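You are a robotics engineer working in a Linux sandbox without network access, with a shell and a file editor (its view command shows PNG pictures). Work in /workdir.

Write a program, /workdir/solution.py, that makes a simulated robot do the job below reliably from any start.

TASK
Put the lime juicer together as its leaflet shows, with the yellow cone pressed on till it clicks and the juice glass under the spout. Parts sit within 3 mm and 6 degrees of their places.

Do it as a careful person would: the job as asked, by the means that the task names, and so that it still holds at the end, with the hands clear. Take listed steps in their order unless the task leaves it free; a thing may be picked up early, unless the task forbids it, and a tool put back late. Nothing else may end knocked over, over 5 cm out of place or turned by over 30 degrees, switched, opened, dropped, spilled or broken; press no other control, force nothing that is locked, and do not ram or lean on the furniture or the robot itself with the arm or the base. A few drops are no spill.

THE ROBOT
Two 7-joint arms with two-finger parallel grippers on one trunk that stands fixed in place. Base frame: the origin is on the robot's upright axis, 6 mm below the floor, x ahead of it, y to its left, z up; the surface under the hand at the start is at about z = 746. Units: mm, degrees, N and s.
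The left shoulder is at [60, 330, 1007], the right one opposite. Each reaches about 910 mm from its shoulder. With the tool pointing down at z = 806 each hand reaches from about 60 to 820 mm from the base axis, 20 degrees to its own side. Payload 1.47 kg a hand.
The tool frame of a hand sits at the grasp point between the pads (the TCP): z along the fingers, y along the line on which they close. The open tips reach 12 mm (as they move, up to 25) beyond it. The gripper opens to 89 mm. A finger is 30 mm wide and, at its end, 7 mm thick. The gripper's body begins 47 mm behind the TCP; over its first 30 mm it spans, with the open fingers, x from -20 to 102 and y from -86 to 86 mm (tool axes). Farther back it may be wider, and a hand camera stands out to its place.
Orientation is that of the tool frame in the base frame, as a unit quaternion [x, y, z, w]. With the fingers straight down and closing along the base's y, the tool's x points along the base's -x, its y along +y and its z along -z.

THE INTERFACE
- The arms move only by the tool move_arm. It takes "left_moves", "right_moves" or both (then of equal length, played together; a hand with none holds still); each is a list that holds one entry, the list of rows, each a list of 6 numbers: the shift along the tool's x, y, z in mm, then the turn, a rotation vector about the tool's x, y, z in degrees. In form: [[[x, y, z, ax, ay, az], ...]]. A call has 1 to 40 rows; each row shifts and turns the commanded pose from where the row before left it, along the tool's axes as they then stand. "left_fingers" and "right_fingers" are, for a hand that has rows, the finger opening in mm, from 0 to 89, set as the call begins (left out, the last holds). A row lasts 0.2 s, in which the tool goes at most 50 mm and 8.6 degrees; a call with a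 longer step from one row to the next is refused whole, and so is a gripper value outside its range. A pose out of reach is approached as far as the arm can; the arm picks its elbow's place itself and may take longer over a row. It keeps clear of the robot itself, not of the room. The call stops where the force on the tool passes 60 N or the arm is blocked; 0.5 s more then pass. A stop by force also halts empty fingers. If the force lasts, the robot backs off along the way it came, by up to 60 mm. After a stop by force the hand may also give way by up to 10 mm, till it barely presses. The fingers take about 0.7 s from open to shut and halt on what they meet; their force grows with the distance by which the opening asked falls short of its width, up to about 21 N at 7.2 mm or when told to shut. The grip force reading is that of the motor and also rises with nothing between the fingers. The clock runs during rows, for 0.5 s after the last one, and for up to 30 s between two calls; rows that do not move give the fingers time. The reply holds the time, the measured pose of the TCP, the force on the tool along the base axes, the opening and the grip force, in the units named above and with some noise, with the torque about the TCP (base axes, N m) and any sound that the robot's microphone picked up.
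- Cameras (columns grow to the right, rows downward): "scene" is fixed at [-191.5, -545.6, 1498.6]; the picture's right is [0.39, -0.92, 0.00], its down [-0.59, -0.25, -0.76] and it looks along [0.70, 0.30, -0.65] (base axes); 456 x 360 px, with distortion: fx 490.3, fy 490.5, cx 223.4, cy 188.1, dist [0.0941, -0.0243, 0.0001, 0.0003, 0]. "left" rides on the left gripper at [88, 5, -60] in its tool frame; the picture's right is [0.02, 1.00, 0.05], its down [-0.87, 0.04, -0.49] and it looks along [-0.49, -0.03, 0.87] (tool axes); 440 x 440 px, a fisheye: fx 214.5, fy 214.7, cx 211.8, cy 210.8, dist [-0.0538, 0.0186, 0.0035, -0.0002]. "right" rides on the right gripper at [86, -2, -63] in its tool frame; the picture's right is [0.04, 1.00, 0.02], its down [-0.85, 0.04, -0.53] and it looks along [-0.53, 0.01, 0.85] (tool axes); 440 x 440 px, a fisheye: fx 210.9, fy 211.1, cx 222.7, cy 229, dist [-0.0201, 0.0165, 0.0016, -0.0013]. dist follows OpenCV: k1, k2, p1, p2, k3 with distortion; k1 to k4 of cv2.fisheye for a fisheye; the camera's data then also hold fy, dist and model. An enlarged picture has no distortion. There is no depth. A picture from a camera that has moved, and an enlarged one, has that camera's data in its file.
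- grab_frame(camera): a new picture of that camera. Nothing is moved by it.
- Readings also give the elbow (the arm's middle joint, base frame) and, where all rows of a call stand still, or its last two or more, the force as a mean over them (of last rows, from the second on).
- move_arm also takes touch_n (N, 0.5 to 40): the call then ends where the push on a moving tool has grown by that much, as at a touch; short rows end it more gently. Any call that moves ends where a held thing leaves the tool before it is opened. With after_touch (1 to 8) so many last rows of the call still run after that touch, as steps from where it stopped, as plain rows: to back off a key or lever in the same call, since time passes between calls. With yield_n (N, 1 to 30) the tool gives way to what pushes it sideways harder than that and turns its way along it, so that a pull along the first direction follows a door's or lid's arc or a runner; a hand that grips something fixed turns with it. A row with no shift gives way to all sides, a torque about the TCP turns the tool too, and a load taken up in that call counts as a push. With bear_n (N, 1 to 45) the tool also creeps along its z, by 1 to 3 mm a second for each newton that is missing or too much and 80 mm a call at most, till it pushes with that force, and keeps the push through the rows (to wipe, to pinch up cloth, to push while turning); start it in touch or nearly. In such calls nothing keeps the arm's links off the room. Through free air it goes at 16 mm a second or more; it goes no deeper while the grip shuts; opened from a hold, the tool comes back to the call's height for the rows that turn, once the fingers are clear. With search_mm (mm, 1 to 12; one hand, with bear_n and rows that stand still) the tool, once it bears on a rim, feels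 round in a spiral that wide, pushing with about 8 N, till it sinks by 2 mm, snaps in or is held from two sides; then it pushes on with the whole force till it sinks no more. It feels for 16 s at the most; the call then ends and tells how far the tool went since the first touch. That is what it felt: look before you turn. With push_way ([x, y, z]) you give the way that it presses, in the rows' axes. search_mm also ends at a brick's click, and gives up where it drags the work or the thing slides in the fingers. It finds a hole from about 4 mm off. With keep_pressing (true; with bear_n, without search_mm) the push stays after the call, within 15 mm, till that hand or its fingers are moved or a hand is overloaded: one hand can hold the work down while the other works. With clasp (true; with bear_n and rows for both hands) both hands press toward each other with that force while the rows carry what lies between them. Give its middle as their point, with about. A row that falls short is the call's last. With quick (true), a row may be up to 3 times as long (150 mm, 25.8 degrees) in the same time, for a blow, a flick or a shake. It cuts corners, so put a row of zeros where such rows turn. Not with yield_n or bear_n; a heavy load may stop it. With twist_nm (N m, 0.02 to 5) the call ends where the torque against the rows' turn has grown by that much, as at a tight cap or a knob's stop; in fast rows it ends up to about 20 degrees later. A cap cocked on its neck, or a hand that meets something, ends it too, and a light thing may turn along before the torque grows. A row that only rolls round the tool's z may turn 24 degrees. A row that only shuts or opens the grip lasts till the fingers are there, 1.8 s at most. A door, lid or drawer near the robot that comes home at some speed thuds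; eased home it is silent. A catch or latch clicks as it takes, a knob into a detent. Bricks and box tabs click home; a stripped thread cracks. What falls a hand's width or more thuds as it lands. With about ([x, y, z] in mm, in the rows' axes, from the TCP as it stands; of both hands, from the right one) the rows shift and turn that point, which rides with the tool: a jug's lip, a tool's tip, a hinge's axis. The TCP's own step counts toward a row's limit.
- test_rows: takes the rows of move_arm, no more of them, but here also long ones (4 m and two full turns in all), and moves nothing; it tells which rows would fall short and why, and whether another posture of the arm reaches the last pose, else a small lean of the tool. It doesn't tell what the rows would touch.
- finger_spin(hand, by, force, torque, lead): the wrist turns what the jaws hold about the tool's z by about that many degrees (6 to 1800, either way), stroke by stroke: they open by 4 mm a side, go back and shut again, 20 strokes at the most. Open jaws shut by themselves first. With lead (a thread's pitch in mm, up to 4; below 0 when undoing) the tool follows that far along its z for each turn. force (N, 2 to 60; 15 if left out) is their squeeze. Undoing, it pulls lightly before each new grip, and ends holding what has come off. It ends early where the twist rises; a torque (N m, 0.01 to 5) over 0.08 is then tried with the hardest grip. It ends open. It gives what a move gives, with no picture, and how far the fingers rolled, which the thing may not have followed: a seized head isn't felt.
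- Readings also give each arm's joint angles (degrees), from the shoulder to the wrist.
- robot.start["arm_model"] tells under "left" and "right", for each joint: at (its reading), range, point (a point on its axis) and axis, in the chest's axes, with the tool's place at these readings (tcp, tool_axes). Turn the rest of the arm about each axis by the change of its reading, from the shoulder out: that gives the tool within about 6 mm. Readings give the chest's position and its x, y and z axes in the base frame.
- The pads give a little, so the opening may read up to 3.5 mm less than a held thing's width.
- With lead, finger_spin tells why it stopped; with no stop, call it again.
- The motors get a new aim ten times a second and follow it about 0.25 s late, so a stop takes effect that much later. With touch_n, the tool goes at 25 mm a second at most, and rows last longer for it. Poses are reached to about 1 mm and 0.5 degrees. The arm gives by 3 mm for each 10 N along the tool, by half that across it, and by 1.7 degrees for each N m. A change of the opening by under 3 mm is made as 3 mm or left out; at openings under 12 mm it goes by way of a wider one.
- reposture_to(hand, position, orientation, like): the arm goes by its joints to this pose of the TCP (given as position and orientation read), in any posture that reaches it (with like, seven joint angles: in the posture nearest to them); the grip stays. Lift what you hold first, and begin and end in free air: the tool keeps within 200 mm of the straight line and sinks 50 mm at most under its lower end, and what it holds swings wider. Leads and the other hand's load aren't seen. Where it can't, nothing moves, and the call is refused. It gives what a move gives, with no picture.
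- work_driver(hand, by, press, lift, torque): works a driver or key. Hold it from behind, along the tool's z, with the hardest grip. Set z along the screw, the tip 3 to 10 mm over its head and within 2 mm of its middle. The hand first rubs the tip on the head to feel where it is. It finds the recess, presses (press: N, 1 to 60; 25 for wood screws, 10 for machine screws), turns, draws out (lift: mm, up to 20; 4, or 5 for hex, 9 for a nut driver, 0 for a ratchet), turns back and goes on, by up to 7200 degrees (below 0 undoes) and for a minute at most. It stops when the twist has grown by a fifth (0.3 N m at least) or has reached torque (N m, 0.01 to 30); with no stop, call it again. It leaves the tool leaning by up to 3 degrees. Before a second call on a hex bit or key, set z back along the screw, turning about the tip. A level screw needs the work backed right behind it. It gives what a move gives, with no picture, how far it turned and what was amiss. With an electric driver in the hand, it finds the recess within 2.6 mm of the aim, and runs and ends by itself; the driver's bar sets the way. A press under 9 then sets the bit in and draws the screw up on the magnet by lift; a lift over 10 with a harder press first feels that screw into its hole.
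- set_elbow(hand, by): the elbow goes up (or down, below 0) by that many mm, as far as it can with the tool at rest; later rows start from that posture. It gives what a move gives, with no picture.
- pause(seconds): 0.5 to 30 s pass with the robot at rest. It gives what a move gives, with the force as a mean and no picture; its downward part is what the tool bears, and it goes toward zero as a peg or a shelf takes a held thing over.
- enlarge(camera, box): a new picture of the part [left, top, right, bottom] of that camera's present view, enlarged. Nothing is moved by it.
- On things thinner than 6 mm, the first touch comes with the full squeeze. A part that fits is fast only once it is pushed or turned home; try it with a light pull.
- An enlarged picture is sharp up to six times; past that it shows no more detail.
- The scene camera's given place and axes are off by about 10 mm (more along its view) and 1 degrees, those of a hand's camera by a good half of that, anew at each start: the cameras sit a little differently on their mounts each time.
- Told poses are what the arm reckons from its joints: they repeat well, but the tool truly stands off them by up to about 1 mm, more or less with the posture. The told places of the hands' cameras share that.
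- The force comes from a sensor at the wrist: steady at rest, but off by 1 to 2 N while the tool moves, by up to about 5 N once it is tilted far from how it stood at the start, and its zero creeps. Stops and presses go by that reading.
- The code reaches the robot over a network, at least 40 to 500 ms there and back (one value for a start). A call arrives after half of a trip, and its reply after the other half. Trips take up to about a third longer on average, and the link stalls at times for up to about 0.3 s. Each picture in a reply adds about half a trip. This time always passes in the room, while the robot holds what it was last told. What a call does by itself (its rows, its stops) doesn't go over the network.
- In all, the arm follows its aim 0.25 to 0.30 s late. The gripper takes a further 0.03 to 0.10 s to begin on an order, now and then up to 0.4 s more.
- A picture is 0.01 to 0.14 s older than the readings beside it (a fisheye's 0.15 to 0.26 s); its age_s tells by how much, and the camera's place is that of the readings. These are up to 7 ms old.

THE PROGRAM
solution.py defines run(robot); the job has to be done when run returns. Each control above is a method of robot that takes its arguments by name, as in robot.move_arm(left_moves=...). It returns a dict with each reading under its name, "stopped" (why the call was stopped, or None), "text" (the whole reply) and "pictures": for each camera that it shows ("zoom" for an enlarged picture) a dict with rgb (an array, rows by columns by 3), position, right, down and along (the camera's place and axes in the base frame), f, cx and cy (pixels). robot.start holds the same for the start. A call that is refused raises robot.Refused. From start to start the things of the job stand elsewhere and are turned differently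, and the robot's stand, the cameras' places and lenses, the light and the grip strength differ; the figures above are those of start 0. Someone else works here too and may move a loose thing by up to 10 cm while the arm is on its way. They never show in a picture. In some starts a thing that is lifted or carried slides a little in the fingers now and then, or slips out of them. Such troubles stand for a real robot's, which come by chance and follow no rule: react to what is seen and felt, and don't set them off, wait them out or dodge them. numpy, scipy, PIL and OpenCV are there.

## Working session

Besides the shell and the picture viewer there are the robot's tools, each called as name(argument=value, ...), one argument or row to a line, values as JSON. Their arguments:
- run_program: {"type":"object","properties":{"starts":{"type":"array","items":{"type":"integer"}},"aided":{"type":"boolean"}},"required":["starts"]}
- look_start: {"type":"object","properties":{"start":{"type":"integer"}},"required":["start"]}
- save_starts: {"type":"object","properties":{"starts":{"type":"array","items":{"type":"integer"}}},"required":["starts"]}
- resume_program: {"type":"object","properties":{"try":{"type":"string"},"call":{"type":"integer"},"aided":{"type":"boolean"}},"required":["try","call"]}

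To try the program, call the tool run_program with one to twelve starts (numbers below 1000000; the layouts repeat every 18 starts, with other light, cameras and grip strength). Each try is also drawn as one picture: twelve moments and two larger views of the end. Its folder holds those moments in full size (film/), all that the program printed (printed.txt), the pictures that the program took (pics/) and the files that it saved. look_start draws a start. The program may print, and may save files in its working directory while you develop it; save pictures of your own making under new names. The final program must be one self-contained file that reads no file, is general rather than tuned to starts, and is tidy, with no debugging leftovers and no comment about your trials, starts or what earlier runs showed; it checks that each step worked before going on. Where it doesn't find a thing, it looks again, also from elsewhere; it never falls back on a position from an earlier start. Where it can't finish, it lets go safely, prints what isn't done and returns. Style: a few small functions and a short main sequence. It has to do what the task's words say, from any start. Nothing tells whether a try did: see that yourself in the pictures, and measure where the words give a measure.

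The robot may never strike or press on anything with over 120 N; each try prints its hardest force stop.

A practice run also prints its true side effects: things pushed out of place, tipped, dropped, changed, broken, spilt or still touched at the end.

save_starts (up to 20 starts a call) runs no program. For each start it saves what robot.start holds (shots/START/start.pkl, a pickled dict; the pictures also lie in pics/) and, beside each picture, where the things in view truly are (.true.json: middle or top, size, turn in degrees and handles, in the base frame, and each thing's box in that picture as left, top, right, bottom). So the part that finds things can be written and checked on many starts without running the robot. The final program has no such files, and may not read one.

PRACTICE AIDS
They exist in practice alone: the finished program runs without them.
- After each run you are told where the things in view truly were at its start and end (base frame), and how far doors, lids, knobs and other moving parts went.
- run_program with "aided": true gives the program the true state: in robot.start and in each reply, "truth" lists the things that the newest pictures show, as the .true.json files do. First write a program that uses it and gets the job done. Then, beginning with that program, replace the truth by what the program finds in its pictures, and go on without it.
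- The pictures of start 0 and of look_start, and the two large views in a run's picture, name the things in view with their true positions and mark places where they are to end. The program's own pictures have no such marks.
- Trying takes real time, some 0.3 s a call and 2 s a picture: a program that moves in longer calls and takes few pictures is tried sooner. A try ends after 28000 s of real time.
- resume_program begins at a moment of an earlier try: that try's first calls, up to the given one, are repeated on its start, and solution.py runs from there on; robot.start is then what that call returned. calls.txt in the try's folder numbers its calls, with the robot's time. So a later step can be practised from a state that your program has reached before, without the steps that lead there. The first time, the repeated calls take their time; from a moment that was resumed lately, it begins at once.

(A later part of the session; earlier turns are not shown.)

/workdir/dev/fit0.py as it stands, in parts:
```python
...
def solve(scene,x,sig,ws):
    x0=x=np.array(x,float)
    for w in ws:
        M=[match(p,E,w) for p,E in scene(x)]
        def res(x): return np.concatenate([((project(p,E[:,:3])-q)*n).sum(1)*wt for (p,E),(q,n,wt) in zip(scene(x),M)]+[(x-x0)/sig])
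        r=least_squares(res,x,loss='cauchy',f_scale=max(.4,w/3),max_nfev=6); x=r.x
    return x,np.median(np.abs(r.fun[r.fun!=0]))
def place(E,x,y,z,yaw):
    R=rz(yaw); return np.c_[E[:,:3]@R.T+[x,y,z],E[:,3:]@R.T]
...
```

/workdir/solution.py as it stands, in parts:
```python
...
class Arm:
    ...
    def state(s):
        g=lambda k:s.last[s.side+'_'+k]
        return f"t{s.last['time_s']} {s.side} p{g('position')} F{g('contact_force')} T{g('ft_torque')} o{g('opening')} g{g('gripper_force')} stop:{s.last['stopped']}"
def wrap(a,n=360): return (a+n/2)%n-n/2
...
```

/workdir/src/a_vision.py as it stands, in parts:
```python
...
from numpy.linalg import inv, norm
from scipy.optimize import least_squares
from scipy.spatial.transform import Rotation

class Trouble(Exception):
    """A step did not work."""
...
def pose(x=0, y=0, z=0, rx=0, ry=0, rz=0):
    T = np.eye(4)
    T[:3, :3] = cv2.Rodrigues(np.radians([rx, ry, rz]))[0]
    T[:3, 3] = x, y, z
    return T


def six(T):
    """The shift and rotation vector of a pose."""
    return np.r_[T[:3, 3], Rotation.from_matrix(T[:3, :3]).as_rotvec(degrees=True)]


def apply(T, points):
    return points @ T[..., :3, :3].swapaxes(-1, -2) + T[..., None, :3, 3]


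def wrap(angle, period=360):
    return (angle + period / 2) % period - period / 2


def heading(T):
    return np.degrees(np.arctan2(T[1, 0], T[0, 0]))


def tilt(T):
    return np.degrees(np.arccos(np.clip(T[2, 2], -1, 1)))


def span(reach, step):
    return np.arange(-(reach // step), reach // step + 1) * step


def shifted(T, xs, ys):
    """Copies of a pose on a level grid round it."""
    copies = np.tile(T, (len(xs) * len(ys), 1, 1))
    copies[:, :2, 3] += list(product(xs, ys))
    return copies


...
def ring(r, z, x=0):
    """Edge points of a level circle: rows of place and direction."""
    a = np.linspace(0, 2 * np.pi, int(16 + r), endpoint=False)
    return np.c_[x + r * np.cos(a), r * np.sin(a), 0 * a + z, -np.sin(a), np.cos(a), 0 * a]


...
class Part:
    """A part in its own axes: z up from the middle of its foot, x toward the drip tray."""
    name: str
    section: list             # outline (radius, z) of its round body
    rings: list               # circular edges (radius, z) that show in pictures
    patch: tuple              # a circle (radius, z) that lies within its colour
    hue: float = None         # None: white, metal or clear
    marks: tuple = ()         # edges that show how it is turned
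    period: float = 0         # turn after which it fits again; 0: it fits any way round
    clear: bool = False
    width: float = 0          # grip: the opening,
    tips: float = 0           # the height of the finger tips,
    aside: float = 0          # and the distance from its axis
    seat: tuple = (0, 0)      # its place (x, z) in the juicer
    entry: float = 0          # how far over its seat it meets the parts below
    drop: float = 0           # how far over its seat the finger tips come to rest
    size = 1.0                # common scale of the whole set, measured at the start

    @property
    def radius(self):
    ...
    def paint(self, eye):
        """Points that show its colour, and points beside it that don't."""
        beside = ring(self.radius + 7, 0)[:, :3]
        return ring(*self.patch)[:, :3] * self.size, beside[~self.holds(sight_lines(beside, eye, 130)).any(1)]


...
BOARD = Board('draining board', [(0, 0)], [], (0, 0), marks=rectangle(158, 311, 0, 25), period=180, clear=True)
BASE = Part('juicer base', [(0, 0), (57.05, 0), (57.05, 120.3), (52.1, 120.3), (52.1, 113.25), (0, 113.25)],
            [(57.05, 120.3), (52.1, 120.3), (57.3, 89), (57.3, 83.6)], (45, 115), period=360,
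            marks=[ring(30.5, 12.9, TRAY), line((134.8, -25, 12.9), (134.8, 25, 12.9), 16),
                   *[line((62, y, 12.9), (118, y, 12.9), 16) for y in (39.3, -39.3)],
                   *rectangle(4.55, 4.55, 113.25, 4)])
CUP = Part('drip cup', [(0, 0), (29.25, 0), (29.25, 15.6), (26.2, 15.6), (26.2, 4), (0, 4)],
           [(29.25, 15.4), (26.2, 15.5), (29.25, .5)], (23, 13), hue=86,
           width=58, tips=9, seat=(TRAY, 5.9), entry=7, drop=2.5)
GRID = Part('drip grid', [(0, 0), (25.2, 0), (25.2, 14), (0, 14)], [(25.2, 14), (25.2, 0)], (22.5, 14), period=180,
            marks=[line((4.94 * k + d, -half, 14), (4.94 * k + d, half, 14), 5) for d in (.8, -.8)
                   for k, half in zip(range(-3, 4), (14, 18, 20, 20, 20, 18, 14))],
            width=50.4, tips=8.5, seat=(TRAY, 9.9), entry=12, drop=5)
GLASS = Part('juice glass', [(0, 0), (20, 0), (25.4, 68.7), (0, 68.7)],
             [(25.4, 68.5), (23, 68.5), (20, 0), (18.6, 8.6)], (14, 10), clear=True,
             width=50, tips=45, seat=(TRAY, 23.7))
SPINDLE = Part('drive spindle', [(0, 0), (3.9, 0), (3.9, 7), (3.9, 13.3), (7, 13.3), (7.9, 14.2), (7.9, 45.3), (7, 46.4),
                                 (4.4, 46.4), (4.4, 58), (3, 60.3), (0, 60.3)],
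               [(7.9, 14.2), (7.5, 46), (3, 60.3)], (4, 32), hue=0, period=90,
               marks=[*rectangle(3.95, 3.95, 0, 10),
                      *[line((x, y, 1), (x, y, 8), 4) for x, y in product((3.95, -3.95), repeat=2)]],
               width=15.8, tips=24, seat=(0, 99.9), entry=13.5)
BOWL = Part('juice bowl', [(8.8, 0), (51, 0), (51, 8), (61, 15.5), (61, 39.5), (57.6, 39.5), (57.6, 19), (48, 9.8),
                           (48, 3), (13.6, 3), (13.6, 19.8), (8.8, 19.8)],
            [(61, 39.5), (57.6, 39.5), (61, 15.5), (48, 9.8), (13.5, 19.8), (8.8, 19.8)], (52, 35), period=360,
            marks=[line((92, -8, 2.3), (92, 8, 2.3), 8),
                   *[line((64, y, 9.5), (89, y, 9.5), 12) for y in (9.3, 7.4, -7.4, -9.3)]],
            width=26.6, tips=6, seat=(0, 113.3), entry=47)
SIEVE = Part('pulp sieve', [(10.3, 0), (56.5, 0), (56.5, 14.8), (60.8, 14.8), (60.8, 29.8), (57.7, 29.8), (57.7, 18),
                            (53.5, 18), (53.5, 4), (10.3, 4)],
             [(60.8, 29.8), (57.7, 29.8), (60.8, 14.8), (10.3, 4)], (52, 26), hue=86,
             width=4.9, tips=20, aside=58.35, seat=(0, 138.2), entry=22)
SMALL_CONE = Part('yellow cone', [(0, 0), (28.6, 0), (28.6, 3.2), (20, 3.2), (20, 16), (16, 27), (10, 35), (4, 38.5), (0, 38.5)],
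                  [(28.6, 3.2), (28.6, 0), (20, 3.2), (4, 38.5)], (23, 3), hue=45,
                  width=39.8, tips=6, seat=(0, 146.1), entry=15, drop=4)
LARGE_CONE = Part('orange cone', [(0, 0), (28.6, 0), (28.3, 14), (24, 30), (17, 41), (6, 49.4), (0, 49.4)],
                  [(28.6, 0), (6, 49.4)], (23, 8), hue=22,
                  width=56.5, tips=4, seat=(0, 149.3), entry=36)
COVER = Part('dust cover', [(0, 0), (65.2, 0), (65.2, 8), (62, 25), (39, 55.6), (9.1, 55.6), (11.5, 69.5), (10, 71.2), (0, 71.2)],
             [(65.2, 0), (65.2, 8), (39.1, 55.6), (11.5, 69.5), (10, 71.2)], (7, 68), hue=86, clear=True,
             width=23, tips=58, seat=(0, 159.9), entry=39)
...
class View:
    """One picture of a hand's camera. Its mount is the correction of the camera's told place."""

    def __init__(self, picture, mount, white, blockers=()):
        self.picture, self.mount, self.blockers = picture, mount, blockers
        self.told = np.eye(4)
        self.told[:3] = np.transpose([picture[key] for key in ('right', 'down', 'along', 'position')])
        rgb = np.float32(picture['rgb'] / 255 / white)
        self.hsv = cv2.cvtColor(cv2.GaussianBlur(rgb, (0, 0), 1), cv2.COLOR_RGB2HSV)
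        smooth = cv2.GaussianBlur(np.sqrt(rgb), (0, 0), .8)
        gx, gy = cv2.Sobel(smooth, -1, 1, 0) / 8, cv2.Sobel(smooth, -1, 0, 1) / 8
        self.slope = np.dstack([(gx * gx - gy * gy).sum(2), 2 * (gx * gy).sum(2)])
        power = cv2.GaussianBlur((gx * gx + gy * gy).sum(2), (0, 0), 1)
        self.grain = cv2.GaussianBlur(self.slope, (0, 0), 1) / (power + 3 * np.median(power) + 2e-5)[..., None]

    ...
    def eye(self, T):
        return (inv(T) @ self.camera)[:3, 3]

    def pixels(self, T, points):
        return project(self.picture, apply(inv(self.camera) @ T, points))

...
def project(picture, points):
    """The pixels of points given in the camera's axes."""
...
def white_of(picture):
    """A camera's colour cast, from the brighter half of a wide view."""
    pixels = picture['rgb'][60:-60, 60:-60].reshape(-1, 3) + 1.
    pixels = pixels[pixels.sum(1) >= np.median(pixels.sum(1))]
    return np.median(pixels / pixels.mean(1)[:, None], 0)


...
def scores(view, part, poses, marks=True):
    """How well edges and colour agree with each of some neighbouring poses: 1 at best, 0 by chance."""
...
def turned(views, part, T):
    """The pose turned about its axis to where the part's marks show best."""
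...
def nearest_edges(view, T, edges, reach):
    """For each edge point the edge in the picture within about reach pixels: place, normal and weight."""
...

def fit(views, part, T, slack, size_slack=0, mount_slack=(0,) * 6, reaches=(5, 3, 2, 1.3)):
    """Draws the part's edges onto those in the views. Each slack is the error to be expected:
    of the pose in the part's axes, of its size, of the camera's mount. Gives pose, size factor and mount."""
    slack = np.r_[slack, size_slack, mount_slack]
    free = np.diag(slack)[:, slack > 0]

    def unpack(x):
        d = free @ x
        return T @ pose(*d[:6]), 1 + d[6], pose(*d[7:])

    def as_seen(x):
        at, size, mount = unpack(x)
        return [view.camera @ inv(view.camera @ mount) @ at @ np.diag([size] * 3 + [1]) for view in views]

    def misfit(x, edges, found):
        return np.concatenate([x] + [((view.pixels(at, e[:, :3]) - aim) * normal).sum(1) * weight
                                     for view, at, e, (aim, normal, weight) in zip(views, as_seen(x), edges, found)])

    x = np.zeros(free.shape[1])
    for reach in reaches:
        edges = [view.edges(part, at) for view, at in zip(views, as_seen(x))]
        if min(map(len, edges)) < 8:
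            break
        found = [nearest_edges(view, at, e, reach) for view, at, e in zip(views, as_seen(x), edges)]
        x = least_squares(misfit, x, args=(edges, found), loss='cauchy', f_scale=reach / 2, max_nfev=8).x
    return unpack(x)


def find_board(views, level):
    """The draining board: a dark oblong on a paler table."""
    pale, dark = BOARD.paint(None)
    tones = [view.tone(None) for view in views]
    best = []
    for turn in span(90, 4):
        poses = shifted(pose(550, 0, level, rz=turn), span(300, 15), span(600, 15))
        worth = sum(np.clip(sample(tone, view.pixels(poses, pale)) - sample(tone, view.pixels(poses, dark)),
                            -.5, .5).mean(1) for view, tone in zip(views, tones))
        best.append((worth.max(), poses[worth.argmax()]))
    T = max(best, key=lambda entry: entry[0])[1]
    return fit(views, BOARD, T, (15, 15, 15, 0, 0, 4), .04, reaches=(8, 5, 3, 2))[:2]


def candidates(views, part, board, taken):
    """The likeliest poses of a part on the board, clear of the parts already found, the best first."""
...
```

```bash
cd /workdir; python3 - <<'E'
import re
s=open('src/a_vision.py').read()
s=s.replace("from scipy.optimize import least_squares\n","")
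a=s.index("def fit(views"); b=s.index("def find_board")
s=s[:a]+'''def fit(views, part, T, slack, pivot=None, first=None, reaches=(5, 3, 2, 1.3)):
    """Draws the part's edges onto those in the views; gives its pose, a size factor and a change of mount.

    slack holds the errors to be expected: six of the pose (in the pivot's axes, else its own), then
    optionally one of the size and six of the camera's mount. first holds where each view alone shows it.
    """
    slack = np.pad(np.array(slack, float), (0, 13 - len(slack)))
    free = np.diag(slack)[:, slack > 0]
    pivot = T if pivot is None else pivot

    def unpack(x):
        d = free @ x
        return pivot @ pose(*d[:6]) @ inv(pivot) @ T, 1 + d[6], pose(*d[7:])

    def as_seen(x):
        at, size, mount = unpack(x)
        return [view.camera @ inv(view.camera @ mount) @ at @ np.diag([size] * 3 + [1]) for view in views]

    def misfit(x):
        return np.concatenate([((view.pixels(at, e[:, :3]) - aim) * normal).sum(1)
                               for view, at, e, (aim, normal, _) in zip(views, as_seen(x), edges, found)])

    x = np.zeros(free.shape[1])
    for reach in reaches:
        poses = first or as_seen(x)
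        edges = [view.edges(part, at) for view, at in zip(views, poses)]
        if min(map(len, edges)) < 8:
            break
        found = [nearest_edges(view, at, e, reach) for view, at, e in zip(views, poses, edges)]
        strength = np.concatenate([weight for _, _, weight in found])
        J = np.transpose([misfit(x + step) for step in np.eye(len(x)) / 100] - misfit(x)) * 100
        for width in (99 if first else reach, reach, reach / 2, reach / 2):
            r = misfit(x)
            w = strength / (1 + (r / width) ** 2) / reach
            x = x - np.linalg.solve((J.T * w) @ J + np.eye(len(x)), J.T @ (w * r) + x)
        first = None
    return unpack(x)


def spot(view, part, guess, reach=8, depth=0, lean=0):
    """The part's pose near a guess, and its score. It may be off by reach, by depth in height, and lean."""
    ray = (view.camera - guess)[:3, 3]
    poses = np.concatenate([pose(*ray * dz / ray[2]) @ shifted(guess, span(reach, 1.5), span(reach, 1.5))
                            for dz in span(depth, 4)])
    T = poses[scores(view, part, poses, marks=part is BASE).argmax()]
    T = fit([view], part, T, (2, 2, .7 + depth / 3, lean, lean, 3 if part.period > 90 else 0))[0]
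    return T, scores(view, part, T[None])[0]


'''+s[b:]
s=s.replace("return fit(views, BOARD, T, (15, 15, 15, 0, 0, 4), .04, reaches=(8, 5, 3, 2))[:2]","return fit(views, BOARD, T, (15, 15, 5, 0, 0, 4, .01), reaches=(8, 5, 3, 2))[:2]")
s=s.replace("def __init__(self, picture, mount, white, blockers=()):","def __init__(self, picture, mount, white, blur=1, blockers=()):")
s=s.replace("""(gx * gx + gy * gy).sum(2), (0, 0), 1)""","""(gx * gx + gy * gy).sum(2), (0, 0), blur)""").replace("cv2.GaussianBlur(self.slope, (0, 0), 1)","cv2.GaussianBlur(self.slope, (0, 0), blur)")
s=s.replace("    clear: bool = False\n","    clear: bool = False\n    annex: tuple = (0, 0, 0)  # what stands out of its round body: x, radius, height\n")
s=s.replace("(45, 115), period=360,","(45, 115), period=360, annex=(92, 54, 13),").replace("(52, 35), period=360,\n            marks","(52, 35),\n            period=360, annex=(78, 18, 10),\n            marks")
open('src/a_vision.py','w').write(s)
E
cat > src/b_arm.py <<'E'


# ---------------------------------------------------------------- the arms

DOWN = pose(rx=180)           # fingers down, camera toward +x
STILL = [0.0] * 6
FULL_STRETCH = 640            # from shoulder to wrist


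def tip_length(opening):
    """How far the finger tips reach beyond the TCP; they swing on links 55 mm long."""
    return np.sqrt(55 ** 2 - (opening / 2 - 9) ** 2) - 30


def raised(T, by):
    return pose(z=by) @ T


@dataclass
class Gripper:
    """The gripper's shape at one opening, in the tool's axes."""
    opening: float

    def holds(self, points):
        x, out = abs(points[..., 0]), abs(points[..., 1]) - self.opening / 2
        back = tip_length(self.opening) - points[..., 2]
        fingers = (x < 17) & (back > -1.5) & (out > -.8) & (out < np.where(back < 38, 15, 50))
        return fingers | (x < 28) & (points[..., 2] < -45)

    def corners(self):
        half, tip = self.opening / 2, tip_length(self.opening)
        side = [(0, half, tip), (15, half + 7, tip), (8, half + 14, tip - 9), (15, half + 20, tip - 42),
                (8, half + 50, -55), (22, 50, -50), (25, 0, -50), (30, 0, -100), (38, 0, -150)]
        camera = [(x, y, z) for x, z in ((78, -68), (95, -58), (110, -82)) for y in (-16, 16)]
        return np.array([(x * i, y * j, z) for x, y, z in side for i, j in product((1, -1), repeat=2)] + camera)


class Arm:
    def __init__(self, robot, side):
        self.robot, self.side, self.reply = robot, side, robot.start
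        self.sign = 1 if side == 'left' else -1
        self.shoulder = np.add(robot.start['chest position'], robot.start['arm_model'][side]['point'][0])
        self.lens = robot.start['pictures'].get(side) or robot.grab_frame(camera=side)['pictures'][side]
        self.mount, self.white = np.eye(4), white_of(self.lens)
        self.first_view = View(self.lens, self.mount, self.white)
        self.bracket = inv(self.tool) @ self.first_view.told
        self.clicked = False

    def read(self, name):
        return np.array(self.reply[f'{self.side}_{name}'])

    @property
    def tool(self):
        return pose(*self.read('position'), *Rotation.from_quat(self.read('orientation')).as_rotvec(degrees=True))

    def bearing(self, T):
        x, y, _ = T[:3, 3] - self.shoulder
        return np.degrees(np.arctan2(y, x))

    def stretch(self, T):
        """The distance from shoulder to wrist with the tool at this pose."""
        x, y, z = apply(inv(T), self.shoulder[None])[0]
        return np.hypot(np.hypot(x, y) - 76, z + 247)

    def strain(self, T):
        """How awkward a pose is: 0 for an easy one, 100 and more for one out of reach."""
        stretch, twist = self.stretch(T), abs(wrap(heading(T) - self.bearing(T)))
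        return (100 * (stretch > FULL_STRETCH) + (max(0, stretch - 595) / 18) ** 2 + (max(0, 250 - stretch) / 25) ** 2
                + (twist / 160) ** 8)

    def rows(self, stops, step):
        """Rows through these poses; the wrist turns the way that keeps it off its end stop."""
        poses = [self.tool]
        wrist = self.sign * self.read('joint angles')[6]
        twist = wrist + wrap(heading(self.tool) - self.bearing(self.tool) - wrist)
        for stop in stops:
            start, goal = poses[-1], wrap(heading(stop) - self.bearing(stop))
            if abs(goal) > 165 and goal * twist < 0:
                goal += 360 * np.sign(twist)
            spin, twist = goal + self.bearing(stop) - twist - self.bearing(start), goal
            shift = (stop - start)[:3, 3]
            rest = six(inv(start) @ pose(rz=-spin) @ stop)[3:]
            n = int(max(norm(shift) / step, (abs(spin) + norm(rest)) / 8)) + 1
            poses += [pose(*start[:3, 3] + shift * t, rz=spin * t) @ pose(0, 0, 0, *six(start)[3:]) @ pose(0, 0, 0, *rest * t)
                      for t in np.arange(1, n + 1) / n]
        return [six(inv(a) @ b).tolist() for a, b in zip(poses, poses[1:])]

    def play(self, rows, opening=None, **options):
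        """Plays rows; tells whether they all ran."""
        if opening is not None:
            options[f'{self.side}_fingers'] = float(min(opening, 89))
        for k in range(0, len(rows), 40):
            self.reply = self.robot.move_arm(**{f'{self.side}_moves': [rows[k:k + 40]]}, **options)
            heard = str(self.reply.get('heard'))
            self.clicked |= 'snap' in heard or 'click' in heard
            if self.reply['stopped']:
                return False
        return True

    def go(self, *stops, step=40, opening=None):
        if not self.play(self.rows(stops, step) + [STILL], opening):
            raise Trouble(self.reply['stopped'])
        if norm((self.tool - stops[-1])[:3, 3]) > 25:
            raise Trouble(f'the {self.side} hand fell short of its aim')

    def settle(self, T):
        """Takes out what is left of the way to a pose."""
        for _ in range(4):
            error = six(inv(T) @ self.tool)
            if norm((self.tool - T)[:2, 3]) < .25 and norm(error[:3]) < 1 and norm(error[3:]) < .4:
                break
            self.go(T, step=10)

    def feel_to(self, T, force=4):
        """Goes slowly toward a pose; tells whether it touched something on the way."""
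        return not self.play(self.rows([T], 4), touch_n=force)

    def fingers(self, opening):
        self.play([STILL] * 3, opening)

    def holds(self, part):
        return abs(self.read('opening') - part.width * part.size) < 2.5 + part.width / 15

    def rise(self, height):
        if self.tool[2, 3] < height - 5:
            self.go(raised(self.tool, height - self.tool[2, 3]), step=25)

    def look(self, at=None, radius=0, blockers=()):
        """A new view: the whole one, or one enlarged to a ball round a point."""
        blockers = [*blockers, (Gripper(self.read('opening')), self.tool)]
        if at is not None:
            centre = apply(inv(self.tool @ self.bracket @ self.mount), at[None])[0]
            middle = project(self.lens, centre)
            half = np.clip(self.lens['f'] * np.arctan(radius / norm(centre)), 37, 150)
            if norm(middle - (self.lens['cx'], self.lens['cy'])) + half < 230:
                box = np.clip([middle - half, middle + half], 0, self.lens['rgb'].shape[1::-1])
                picture = self.robot.enlarge(camera=self.side, box=[int(v) for v in box.flat])['pictures']['zoom']
                return View(picture, self.mount, self.white, max(1, .5 * picture['f'] / norm(centre)), blockers)
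        return View(self.robot.grab_frame(camera=self.side)['pictures'][self.side], self.mount, self.white, 1, blockers)
E
cat > src/c_task.py <<'E'


# ---------------------------------------------------------------- the work place

ORDER = [CUP, GRID, SPINDLE, GLASS, BOWL, SIEVE, SMALL_CONE, LARGE_CONE, COVER]
RESTS_ON = {GRID: CUP, SIEVE: BOWL, SMALL_CONE: SPINDLE, LARGE_CONE: SMALL_CONE, COVER: SIEVE}
PLAINEST_FIRST = [SIEVE, BOWL, LARGE_CONE, SMALL_CONE, CUP, COVER, SPINDLE, GRID, GLASS]
SEEN = .35                    # the least score of a part that is really there


class Bench:
    """The arms, and what is known of where things are."""

    def __init__(self, robot):
        self.arms = [Arm(robot, 'left'), Arm(robot, 'right')]
        self.workers = []     # the arms that reach the juicer
        self.board = self.base = None
        self.loose = {}       # poses of the parts still to be fitted
        self.fitted = {}      # poses of the fitted parts, in the juicer's axes

    def things(self):
        return {BASE: self.base, **self.loose, **{part: self.base @ T for part, T in self.fitted.items()}}

    def seat(self, part):
        return self.base @ pose(part.seat[0] * part.size, 0, part.seat[1] * part.size)

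    def posts(self, without=None):
        """Everything on the board as upright cylinders: x, y, radius, top."""
        rows = []
        for part, T in self.things().items():
            if part is not without:
                x, radius, height = np.multiply(part.annex, part.size)
                rows += [(*T[:2, 3], part.radius, T[2, 3] + part.height),
                         (*(T @ pose(x))[:2, 3], radius, T[2, 3] + height)]
        return np.array(rows)

    def look(self, arm, part, T):
        """An enlarged view of a part that is expected at T."""
        middle = (T @ pose(part.annex[0] / 5, 0, part.height * .6))[:3, 3]
        radius = np.hypot(part.radius, part.height / 2) + part.annex[0] / 5 + 12
        near = [(other, at) for other, at in self.things().items() if norm((at - T)[:2, 3]) < 150]
        return arm.look(middle, radius, near)


def travel(bench, arm, goal, hang=0, opening=None):
    """Takes a hand over everything on the board to a pose; what it holds hangs so far below the tips."""
    for other in bench.arms:
        if other is not arm:
            park(bench, other)
    height = max(bench.posts()[:, 3].max() + hang + 55, min(arm.tool[2, 3], goal[2, 3]))
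    arm.go(*[raised(T, max(0, height - T[2, 3])) for T in (arm.tool, goal)], goal, opening=opening)


def park(bench, arm):
    """Takes a hand up and out of the way, in front of its shoulder."""
    home = pose(*arm.shoulder + (270, 70 * arm.sign, 75), rz=90 * arm.sign) @ DOWN
    if norm((arm.tool - home)[:3, 3]) > 30:
        arm.rise(bench.posts()[:, 3].max() + 70)
        arm.go(home)


def vantage(arm, T, height, twist, lean=0):
    """A tool pose over T, drawn back toward the shoulder till it is within easy reach."""
    tool = pose(*T[:3, 3] + (0, 0, height), rz=arm.bearing(T) + twist) @ DOWN @ pose(ry=lean)
    toward = (arm.shoulder - T[:3, 3])[:2]
    while arm.stretch(tool) > 605:
        tool = pose(*5 * toward / norm(toward)) @ tool
    return tool


def find_juicer(bench):
    """Finds board and juicer base roughly; if the first views don't show them, from other places."""
    views = [arm.first_view for arm in bench.arms]
    for twist in (110, -110, 0, None):
        bench.board, size = find_board(views, bench.arms[0].shoulder[2] - 255)
        score, bench.base = candidates(views, BASE, bench.board, {})[0]
        if score > SEEN:
            Part.size = size
            return
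        if twist is None:
            raise Trouble('the juicer base is not in sight')
        for arm in bench.arms:
            arm.go(vantage(arm, pose(*arm.shoulder + (420, -120 * arm.sign, 0)), 100, -twist * arm.sign))
        views = [arm.look() for arm in bench.arms]


def calibrate(bench, arm):
    """Looks at the juicer base from all round. That gives its pose, the set's size and how the camera sits."""
    views, seen = [], []
    way = np.sign(wrap(heading(arm.tool) - arm.bearing(arm.tool)))
    for twist, height, lean in ((140, 290, 0), (110, 215, -15), (35, 280, 0), (-40, 215, 20), (-130, 240, 0)):
        travel(bench, arm, vantage(arm, bench.base, height, twist * way, lean))
        view = bench.look(arm, BASE, bench.base)
        T, score = spot(view, BASE, seen[-1] if seen else bench.base, 21, 16 if seen else 32)
        if score > SEEN:
            views.append(view)
            seen.append(T)
    if len(views) < 4:
        raise Trouble('the juicer base is not where it was')
    bench.base, size, mount = fit(views, BASE, seen[-1], (20, 20, 20, 0, 0, 3, .04, 6, 6, 6, .7, .7, .7),
                                  first=seen, reaches=(3, 3, 2, 2, 1.3, 1))
    Part.size *= size
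    arm.mount = arm.mount @ mount


def survey(bench, twist=120):
    """Looks over the whole board and finds the base and every part that is still loose."""
    views = []
    for y, side in ((-210, 1), (-110, -1), (110, 1), (210, -1)):
        over = bench.board @ pose(20, y)
        arm = min(bench.workers, key=lambda arm: arm.stretch(over @ DOWN))
        travel(bench, arm, vantage(arm, over, 260, twist * side))
        views.append(arm.look())
    bench.board = fit(views, BOARD, raised(bench.board, bench.base[2, 3] - bench.board[2, 3]),
                      (10, 10, 0, 0, 0, 2), reaches=(10, 5, 3, 2))[0]
    if np.mean([scores(view, BASE, bench.base[None]) for view in views]) < SEEN:
        bench.base = fit(views, BASE, candidates(views, BASE, bench.board, {})[0][1], (3, 3, 0, 0, 0, 3))[0]
    bench.loose = {}
    for part in PLAINEST_FIRST:
        if part not in bench.fitted:
            score, T = candidates(views, part, bench.board, bench.things())[0]
            if score > SEEN / 2:
                bench.loose[part] = T


def get_ready(bench):
    find_juicer(bench)
    bench.workers = [arm for arm in bench.arms if arm.stretch(raised(bench.base, 200) @ DOWN) < FULL_STRETCH + 90]
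    for arm in sorted(bench.workers, key=lambda arm: -arm.stretch(bench.base @ DOWN)):
        calibrate(bench, arm)
    survey(bench)


# ---------------------------------------------------------------- choosing a grip

def grip_pose(part, T, facing, lean, side):
    """The tool pose that grips an upright part at T, with the camera toward facing."""
    height = part.tips * part.size + 5 + 9 * abs(np.sin(np.radians(lean)))
    return (pose(*T[:3, 3], rz=facing) @ pose(0, side * part.aside * part.size, height) @ DOWN
            @ pose(ry=lean) @ pose(z=5 - tip_length(part.width * part.size)))


def lookout(part, tool):
    """From where a hand that holds the part sees past it to its seat."""
    back = 1.7 * max(0, part.radius - 30) * tool[:2, 0] / norm(tool[:2, 0])
    return pose(*-back, max(75, part.entry + 35)) @ tool


def crowding(bench, posts, tool, opening):
    """How close the gripper comes to other things, and to whatever stands behind the board; 0 if well clear."""
    points = apply(tool, Gripper(opening).corners())
    beside = norm(points[:, None, :2] - posts[:, :2], axis=2) - posts[:, 2]
    x, _, z = apply(inv(bench.board), points).T
    gap = min(np.maximum(beside, points[:, None, 2] - posts[:, 3]).min(), (195 + .3 * z - x).min())
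    return (max(0, 12 - gap) / 4) ** 2 + 30 * (gap < 1)


def plan(bench, part, T):
    """The easiest way to take a part from T to its seat: the arm, and its tool poses at both ends."""
    seat, opening = bench.seat(part), part.width + 16
    posts = bench.posts(without=part)
    round_seat = posts[norm(posts[:, :2] - seat[:2, 3], axis=1) > 20]
    facings = np.arange(0, 360, 10)
    options = []
    for arm, lean, side in product(bench.workers, (0, -7, 7, -14, 14, -21, 21, -30, 30), (1, -1) if part.aside else (1,)):
        takes = [grip_pose(part, T, heading(T) + facing, lean, side) for facing in facings]
        puts = [grip_pose(part, seat, heading(seat) + facing, lean, side) for facing in facings]
        take_cost = [max(arm.strain(tool), arm.strain(raised(tool, 70))) + crowding(bench, posts, tool, opening)
                     + min(norm(six(inv(arm.tool) @ tool)[3:]), 20) / 60 for tool in takes]
        put_cost = [max(arm.strain(tool), arm.strain(lookout(part, tool))) + crowding(bench, round_seat, tool, opening)
                    for tool in puts]
        cost = np.add.outer(take_cost, put_cost) + (lean / 10) ** 2
        turn = np.subtract.outer(facings, facings)
        cost += 500 * (turn % part.period > 0) if part.period else 0
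        cost += abs(wrap(turn + heading(T) - heading(seat))) / 600
        i, j = np.unravel_index(cost.argmin(), cost.shape)
        options.append((cost[i, j], arm, takes[i], puts[j]))
    cost, arm, take, put = min(options, key=lambda option: option[0])
    if cost > 100:
        raise Trouble(f'no hand can take the {part.name} to its seat')
    return arm, take, put


# ---------------------------------------------------------------- fitting one part

def pick(bench, part):
    """Takes a part up. Gives the arm, the part's pose in the tool and the tool pose planned at the seat."""
    T = bench.loose[part]
    for _ in range(4):
        arm, take, put = plan(bench, part, T)
        clear = part.height - part.tips * part.size + 12
        travel(bench, arm, raised(take, clear + 25), opening=part.width + 16)
        view = bench.look(arm, part, T)
        seen, score = spot(view, part, T)
        if part is GRID:
            seen, score = spot(view, part, turned([view], part, seen), 0)
        if score < SEEN:
            raise Trouble(f'the {part.name} is not where it was')
        turn = wrap(heading(seen) - heading(T), part.period) if part.period else 0
        take = pose(*seen[:3, 3], rz=turn) @ pose(*-T[:3, 3]) @ take
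        T = bench.loose[part] = seen
        if abs(turn) < 8:
            break
    arm.settle(raised(take, clear))
    if arm.feel_to(take) and arm.tool[2, 3] > take[2, 3] + 3:
        raise Trouble(f'the fingers met something on their way to the {part.name}')
    arm.settle(raised(take, max(0, arm.tool[2, 3] - take[2, 3] - .5)))
    arm.fingers(0)
    if not arm.holds(part):
        raise Trouble(f'the fingers missed the {part.name}')
    held = inv(arm.tool) @ bench.loose.pop(part)
    arm.go(raised(arm.tool, 25), step=6)
    return arm, held, put


def in_hand(bench, arm, part, held):
    """Looks how the part sits in the fingers now; it may have slid or swung between them."""
    T, pads = arm.tool @ held, arm.tool @ pose(z=12)
    view = bench.look(arm, part, T)
    slides = np.array(list(product(span(9, 1.5), span(12, 1.5), span(15, 3))))
    poses = np.array([pads @ pose(x, 0, z, ry=swing) @ inv(pads) @ T for x, z, swing in slides])
    T = poses[np.argmax(scores(view, part, poses) - norm(slides, axis=1) / 200)]
    T = fit([view], part, T, (2, .4, 2, .7, 2, 4 if part.period else 0), pivot=pads)[0]
    if not arm.holds(part) or scores(view, part, T[None])[0] < SEEN * .7:
        raise Trouble(f'the {part.name} no longer sits in the fingers as it was taken')
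    return inv(arm.tool) @ T


def find_seat(bench, arm, part, held):
    """Looks past the held part at the juicer; gives the pose in which the part goes in."""
    bench.loose[part] = arm.tool @ held
    view = bench.look(arm, BASE, bench.base) if part.seat[0] == 0 else arm.look(
        bench.seat(CUP)[:3, 3], 75, bench.things().items())
    del bench.loose[part]
    base, score = spot(view, BASE, bench.base, 4)
    if score < SEEN:
        raise Trouble('the juicer base is not where it was')
    seat = base @ inv(bench.base) @ bench.seat(part)
    bench.base = pose(*(seat - bench.seat(part))[:3, 3]) @ bench.base
    seat = bench.seat(part)
    below = RESTS_ON.get(part)
    if below:
        top = bench.base @ bench.fitted[below] @ pose(z=below.height)
        seat = pose(*.6 * (top - seat)[:2, 3]) @ seat
    return seat


def lower(bench, arm, part, held, seat):
    """Lowers the held part into a seat by touch; where it catches, it looks and tries again close by."""
    for miss in [(0, 0), (0, 0), (1, 0), (-1, 0), (0, 1), (0, -1), (1, 1), (-1, -1), (-1, 1), (1, -1)]:
        held = in_hand(bench, arm, part, held)
        turn = heading(arm.tool @ held) - heading(seat)
        turn -= wrap(turn, part.period) if part.period else 0
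        goal = seat @ pose(*np.multiply(miss, .9), rz=turn) @ inv(held)
        arm.settle(raised(goal, part.entry + 4))
        arm.feel_to(raised(goal, -4))
        if not arm.holds(part):
            raise Trouble(f'the {part.name} left the fingers')
        if arm.tool[2, 3] - goal[2, 3] < part.drop + 2.5:
            return arm.tool @ held
        arm.go(raised(goal, part.entry + 10), step=10)
    raise Trouble(f'the {part.name} does not go into its seat')


def let_go(arm, part):
    arm.fingers(part.width + 13)
    arm.go(raised(arm.tool, part.height - part.tips * part.size + 30), step=12)


def check_seated(bench, arm, part, guess):
    """Looks whether a part that was let go sits in its place."""
    seat = bench.seat(part)
    guess = pose(*seat[:3, 3], rz=heading(guess))
    T, score = spot(bench.look(arm, part, guess), part, guess, 6, 4, lean=2)
    if score < SEEN * .7:
        raise Trouble(f'the {part.name} does not show in its seat')
    turn = wrap(heading(T) - heading(seat), part.period) if part.period else 0
    if norm((T - seat)[:3, 3]) > 2.8 + (part.drop if part is SMALL_CONE else 0) or max(tilt(T), abs(turn)) > 5:
        bench.loose[part] = T
        raise Trouble(f'the {part.name} sits off its place')
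    bench.fitted[part] = inv(bench.base) @ T


def fit_part(bench, part):
    arm, held, put = pick(bench, part)
    travel(bench, arm, lookout(part, put), hang=part.tips)
    seat = find_seat(bench, arm, part, held)
    arm.go(raised(put, part.entry + 22), step=20)
    T = lower(bench, arm, part, held, seat)
    let_go(arm, part)
    check_seated(bench, arm, part, T)


def press_cone(bench):
    """Presses on the yellow cone's tip with shut fingers, harder step by step, till it clicks."""
    tip = bench.base @ bench.fitted[SMALL_CONE] @ pose(z=SMALL_CONE.height)
    options = [(arm, lean, pose(*tip[:3, 3], rz=facing) @ DOWN @ pose(ry=lean) @ pose(z=-tip_length(0)))
               for arm, lean, facing in product(bench.workers, span(15, 5), span(180, 15))]
    arm, _, tool = min(options, key=lambda o: o[0].strain(raised(o[2], 15)) + (o[1] / 5) ** 2 + o[0].stretch(o[2]) / 500)
    travel(bench, arm, raised(tool, 25), opening=0)
    arm.settle(raised(tool, 8))
    zero = arm.read('contact_force')
    arm.feel_to(raised(tool, -6))
    for _ in range(25):
        force = arm.read('contact_force') - zero
        if arm.clicked or norm(force) > 51:
            break
        arm.play(arm.rows([pose(*.15 * force[:2], -1.2) @ arm.tool], 4) + [STILL] * 2)
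    arm.go(raised(tool, 50), step=5)
    if not arm.clicked:
        raise Trouble('the yellow cone did not click')


def run(robot):
    bench = Bench(robot)
    get_ready(bench)
    for part in ORDER:
        for attempt in range(4):
            try:
                fit_part(bench, part)
                break
            except Trouble as trouble:
                print(f'{part.name}: {trouble}')
                for arm in bench.arms:
                    if arm.holds(part):
                        return
                survey(bench)
                if part not in bench.loose:
                    return
        else:
            return
        if part is SMALL_CONE and not any(arm.clicked for arm in bench.arms):
            press_cone(bench)
    for arm in bench.arms:
        park(bench, arm)
E
cat > dev/z_dev.py <<'E'


# ======== DEV WRAPPER (logging only)
import pickle as _pk, time as _time, traceback as _tb, builtins as _bi
_LOG=open('log.txt','w'); _TR={}; _VIEWS=[]; _S={'n':0,'t':0,'elb':9999}
_TN={'yellow cone':'small cone','orange cone':'large cone'}
np.set_printoptions(precision=1,suppress=True,linewidth=200)
def _log(*a): _bi.print(f"[{_S['n']} {_S['t']:.0f}s]",*a,file=_LOG,flush=True)
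def print(*a): _log('PRINT',*a); _bi.print(*[str(x)[:150] for x in a])
class _Proxy:
    def __init__(s,r): s._r=r; s.start=r.start; s.Refused=r.Refused; s._t(r.start)
    def _t(s,r):
        for t in r.get('truth') or []:
            o=_TR.get(t['name']); _TR[t['name']]=t
            if o and t['name']!=_S.get('part') and norm(np.subtract(o['centre'],t['centre']))>4: _log('TRUTH MOVED',t['name'],o['centre'],t['centre'],'yaw',o.get('yaw'),t.get('yaw'),'tilt',t.get('tilt'))
    def __getattr__(s,k):
        def f(**kw):
            r=getattr(s._r,k)(**kw); _S['n']+=1; _S['t']=r.get('time_s',_S['t']); s._t(r)
            if k=='move_arm':
                sd='left' if 'left_moves' in kw else 'right'; g=lambda n:r[f'{sd}_{n}']
                ex=[l[:170] for l in r['text'].split('\n') if not l.startswith(('left_','right_','chest','time_s','stops so far')) and 'joints allow' not in l]
                ex=['touch' if 'changed by as much' in l else l for l in ex]
                _S['elb']=min(_S['elb'],g('elbow')[2])
                _log('   mv',sd[0],len(kw[sd+'_moves'][0]),g('position'),'F',g('contact_force'),'o',g('opening'),'j',[int(x) for x in g('joint angles')],'e',[int(x) for x in g('elbow')])
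                if ex and ex!=['touch']: _log('EVENT',ex)
            return r
        return f
def _true(part):
    t=_TR.get(_TN.get(part.name,part.name))
    if not t: return None
    return np.array(t['centre'])-pose(rz=t['yaw']-90)[:3,0]*part.size*{'juicer base':38.9,'juice bowl':15.5}.get(t['name'],0),t['yaw']-90,t['tilt']
def _err(part,T):
    g=_true(part); c=(T@pose(z=part.height/2))[:3,3]
    return f"{T[:3,3]} h{heading(T):.1f} t{tilt(T):.1f}"+(f" ERR {c-g[0]} yaw {wrap(heading(T)-g[1],part.period) if part.period else 0:.1f} truetilt {g[2]}" if g else '')
def _wrapf(name,after=None,before=None):
    f=globals()[name]
    def g(*a,**k):
        if before: before(*a,**k)
        r=f(*a,**k)
        if after: after(r,*a,**k)
        return r
    globals()[name]=g
_vi=View.__init__
def _vinit(s,picture,mount,white,blur=1,blockers=()):
    _vi(s,picture,mount,white,blur,blockers); s.k=len(_VIEWS)
    _VIEWS.append(dict(n=_S['n'],picture={k:v for k,v in picture.items() if k!='rgb'},mount=mount,white=white,blur=blur,size=Part.size,blockers=[(getattr(b,'name',None) or float(b.opening),T) for b,T in blockers],truth=dict(_TR),uses=[]))
View.__init__=_vinit
def _a_scores(r,view,part,poses,**k):
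    if len(poses)==1: _S['score']=r[0]; _VIEWS[view.k]['uses'].append((part.name,poses[0],r[0]))
_wrapf('scores',_a_scores)
_wrapf('spot',lambda r,view,part,*a,**k:_log(' spot',part.name,f'v{view.k} score {r[1]:.2f}',_err(part,r[0])))
_wrapf('candidates',lambda r,views,part,*a,**k:_log(' cand',part.name,[round(float(x[0]),2) for x in r],_err(part,r[0][1])))
_wrapf('calibrate',lambda r,bench,arm:_log('CAL',arm.side,np.round(six(arm.mount),2).tolist(),f'size {Part.size:.4f}',_err(BASE,bench.base)))
_wrapf('in_hand',lambda r,bench,arm,part,held:_log(' in_hand',part.name,f"v{len(_VIEWS)-1} score {_S['score']:.2f}",'change',six(pose(z=-12)@r@inv(held)@pose(z=12)),_err(part,arm.tool@r)))
_wrapf('plan',lambda r,bench,part,*a:_log('PLAN',part.name,r[0].side,*[f'| psi {wrap(heading(t)-r[0].bearing(t)):.0f} lean {180-tilt(t):.0f} str {r[0].stretch(t):.0f}' for t in r[1:3]],f'crowd {crowding(bench,bench.posts(part),r[1],part.width+16):.1f}'),lambda bench,part,*a:_S.update(part=_TN.get(part.name,part.name)))
_wrapf('lower',lambda r,bench,arm,part,held,seat:_log(' lowered',part.name,(r-seat)[:3,3]))
_wrapf('check_seated',lambda r,bench,arm,part,*a:_log('SEATED',part.name,six(inv(bench.seat(part))@bench.base@bench.fitted[part])[:3]))
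_run=run
def run(robot):
    p=_Proxy(robot); t0=_time.process_time()
    try: _run(p)
    except Exception: print('CRASH'); _log(_tb.format_exc())
    if _TR:
        for c in ('scene','left','right'): p.grab_frame(camera=c)
        b=_true(BASE); B=pose(*b[0]-(0,0,BASE.height/2),rz=b[1]); bad=[]; out=[]
        for part in ORDER:
            g=_true(part); e=g[0]-(B@pose(part.seat[0]*part.size,0,part.seat[1]*part.size+part.height/2))[:3,3]; y=wrap(g[1]-b[1],part.period) if part.period else 0
            out.append(f"{part.name.split()[-1]} {norm(e):.1f}"+(f"/{y:.0f}" if part.period else '')+(f"/t{g[2]}" if g[2] else ''))
            if norm(e)>3 or abs(y)>6 or g[2]>5: bad.append(part.name)
        _log('RESULT','OK' if not bad else f'BAD {len(bad)}',' '.join(out))
    _log(f"END cpu {_time.process_time()-t0:.0f} views {len(_VIEWS)} low elbow {_S['elb']}")
    _pk.dump(_VIEWS,open('views.pkl','wb'))
E
cat > build.sh <<'E'
#!/bin/bash
cd /workdir; if [ "$1" = final ]; then cat src/a_vision.py src/b_arm.py src/c_task.py > solution.py; else cat src/a_vision.py src/b_arm.py src/c_task.py dev/z_dev.py > solution.py; fi
cat src/a_vision.py src/b_arm.py src/c_task.py > dev/sol.py; python3 -m py_compile solution.py
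E
chmod +x build.sh; ./build.sh
export OMP_NUM_THREADS=1 OPENBLAS_NUM_THREADS=1; (python3 dev/t_coarse.py "range(5,11)" > /tmp/a.txt 2>&1 &  python3 dev/t_coarse.py "range(11,18)" > /tmp/b.txt 2>&1; wait); cat /tmp/a.txt /tmp/b.txt | cut -c1-200 | tail -20
```

```text
           ~~~~~~~~~^^^^^^^^^^^^^^^^^^^^^^^^^^^^^^^^^^^^^^^^^^^^^^^^^^^^^^^^^^^^^^^^^^^^^^^^^^^^^^^^
cv2.error: OpenCV(4.12.0) /io/opencv/modules/imgproc/src/imgwarp.cpp:1703: error: (-215:Assertion failed) !_map1.empty() in function 'remap'

Traceback (most recent call last):
  File "/workdir/dev/t_coarse.py", line 15, in <module>
    c=candidates(V,part,B,taken); taken[part]=c[0][1]; G=true_pose(T[n]); e=[norm(x[1][:2,3]-G[:2,3]) for x in c]
  File "/workdir/src/a_vision.py", line 384, in candidates
    worth.append(np.mean([scores(view, part, tile, marks=False) for view in views], 0))
                          ~~~~~~^^^^^^^^^^^^^^^^^^^^^^^^^^^^^^^
  File "/workdir/src/a_vision.py", line 287, in scores
    on, off = (sample(tone, view.pixels(poses, points)).mean(1) for points in part.paint(view.eye(middle)))
    ^^^^^^^
  File "/workdir/src/a_vision.py", line 287, in <genexpr>
    on, off = (sample(tone, view.pixels(poses, points)).mean(1) for points in part.paint(view.eye(middle)))
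               ~~~~~~^^^^^^^^^^^^^^^^^^^^^^^^^^^^^^^^^^
  File "/workdir/src/a_vision.py", line 270, in sample
    return cv2.remap(image, np.float32(at), None, cv2.INTER_LINEAR, borderMode=cv2.BORDER_REPLICATE)
           ~~~~~~~~~^^^^^^^^^^^^^^^^^^^^^^^^^^^^^^^^^^^^^^^^^^^^^^^^^^^^^^^^^^^^^^^^^^^^^^^^^^^^^^^^
cv2.error: OpenCV(4.12.0) /io/opencv/modules/imgproc/src/imgwarp.cpp:1703: error: (-215:Assertion failed) !_map1.empty() in function 'remap'
```

```bash
cd /workdir; python3 - <<'E'
s=open('src/a_vision.py').read()
s=s.replace("beside = ring(self.radius + 7, 0)[:, :3]","beside = np.vstack([ring(self.radius + 7, z)[::2, :3] for z in (0, self.patch[1])])")
open('src/a_vision.py','w').write(s)
E
./build.sh
```

```text
(no output)
```

run_program(
  starts=[4],
  aided=true,
)

```text
start 4: the program ran to its end; ended at 34 s after 15 calls; force stops 0; side effects: none; picture: runs/009_start4/film.png
truly, at the start (base frame, mm): juicer base middle [510.0, -17.0, 818.0], turned -71.0 degrees; drip cup middle [387.0, -134.0, 765.0], turned -66.0 degrees; drip grid middle [634.0, -261.0, 764.0], turned 118.0 degrees; juice glass middle [531.0, -242.0, 792.0], turned -137.0 degrees; drive spindle middle [425.0, 102.0, 781.0], turned 89.0 degrees; juice bowl middle [576.0, 140.0, 777.0], turned -59.0 degrees; pulp sieve middle [609.0, -166.0, 772.0], turned -50.0 degrees; large cone middle [418.0, -210.0, 782.0], turned -150.0 degrees; dust cover middle [429.0, 218.0, 793.0], turned -16.0 degrees; small cone middle [618.0, 256.0, 777.0], turned 32.0 degrees; water beaker middle [492.0, -371.0, 776.0], turned -104.0 degrees; pudding sample middle [394.0, -423.0, 767.0], turned -131.0 degrees; cream pot middle [575.0, -360.0, 765.0], turned -47.0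 degrees; draining board middle [517.0, -3.0, 752.0], turned -88.0 degrees; tasting spoon middle [638.0, -424.0, 753.0], turned -116.0 degrees
truly, at the end (base frame, mm): juicer base middle [510.0, -17.0, 818.0], turned -71.0 degrees; drip cup middle [387.0, -134.0, 765.0], turned -66.0 degrees; drip grid middle [634.0, -261.0, 764.0], turned 118.0 degrees; juice glass middle [531.0, -242.0, 792.0], turned -137.0 degrees; drive spindle middle [425.0, 102.0, 781.0], turned 89.0 degrees; juice bowl middle [576.0, 140.0, 777.0], turned -59.0 degrees; pulp sieve middle [609.0, -166.0, 772.0], turned -50.0 degrees; large cone middle [418.0, -210.0, 782.0], turned -150.0 degrees; dust cover middle [429.0, 218.0, 793.0], turned -16.0 degrees; small cone middle [618.0, 256.0, 777.0], turned 32.0 degrees; pudding sample middle [394.0, -423.0, 767.0], turned -131.0 degrees; water beaker middle [492.0, -371.0, 776.0], turned -104.0 degrees; sugar jar middle [-13.0, -531.0, 964.0], turned -81.0 degrees; cream pot middle [575.0, -360.0, 765.0], turned -47.0 degrees; napkin middle [575.0, 483.0, 767.0], its own corners [[577.0, 552.0, 748.0], [484.0, 456.0, 751.0], [562.0, 356.0, 748.0], [661.0, 564.0, 750.0]], 29% lying open; tasting spoon middle [638.0, -424.0, 753.0], turned -116.0 degrees
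CRASH
```

```bash
cd /workdir; grep -v '   mv' $(ls -d runs/* | tail -1)/log.txt | cut -c1-190 | head -120
```

```text
[0 0s]  cand juicer base [0.73, 0.43, 0.28] [544.7  -3.2 755.8] h-160.8 t0.0 ERR [-2.1  1.1 -2. ] yaw 0.2 truetilt 0
[3 12s]  spot juicer base v2 score 0.92 [550.2  -7.2 756.4] h-160.6 t0.0 ERR [ 3.6 -2.8 -1.8] yaw 0.4 truetilt 0
[5 16s]  spot juicer base v3 score 0.84 [552.5  -4.9 756.3] h-160.6 t0.0 ERR [ 6.  -0.5 -1.9] yaw 0.4 truetilt 0
[7 20s]  spot juicer base v4 score 0.93 [550.5   0.7 756.6] h-160.6 t0.0 ERR [ 4.   5.2 -1.6] yaw 0.4 truetilt 0
[9 25s]  spot juicer base v5 score 0.95 [545.4   0.8 755.3] h-160.7 t0.0 ERR [-1.2  5.2 -2.9] yaw 0.3 truetilt 0
[11 29s]  spot juicer base v6 score 0.93 [543.1  -6.5 756. ] h-160.9 t0.0 ERR [-3.5 -2.1 -2.2] yaw 0.1 truetilt 0
[11 29s] CAL left [4.2, -0.92, -4.77, -0.0, -0.04, 0.16] size 1.0008 [547.2  -3.3 757.4] h-160.9 t0.0 ERR [ 0.4  1.  -0.4] yaw 0.1 truetilt 0
[12 33s] EVENT ['the left forearm leant on something, up to 24 N', 'stopped in row 13 (left hand): the arm was blocked; the commanded pose is now the measured one']
[12 33s] PRINT CRASH
[12 33s] Traceback (most recent call last):
  File "solution.py", line 928, in run
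    try: _run(p)
         ~~~~^^^
  File "solution.py", line 848, in run
    get_ready(bench)
    ~~~~~~~~~^^^^^^^
  File "solution.py", line 662, in get_ready
    calibrate(bench, arm)
    ~~~~~~~~~^^^^^^^^^^^^
  File "solution.py", line 906, in g
    r=f(*a,**k)
  File "solution.py", line 624, in calibrate
    travel(bench, arm, vantage(arm, bench.base, height, twist * way, lean))
    ~~~~~~^^^^^^^^^^^^^^^^^^^^^^^^^^^^^^^^^^^^^^^^^^^^^^^^^^^^^^^^^^^^^^^^^
  File "solution.py", line 581, in travel
    park(bench, other)
    ~~~~^^^^^^^^^^^^^^
  File "solution.py", line 591, in park
    arm.go(home)
    ~~~~~~^^^^^^
  File "solution.py", line 495, in go
    raise Trouble(self.reply['stopped'])
<run_path>.Trouble: stopped in row 13 (left hand): the arm was blocked; the commanded pose is now the measured one

[15 33s] RESULT BAD 9 cup 120.0 grid 287.6/9 spindle 193.9/-20 glass 220.9 bowl 194.9/12 sieve 222.1 cone 307.0 cone 285.3 cover 298.4
[15 33s] END cpu 4 views 7 low elbow 1180.2
```

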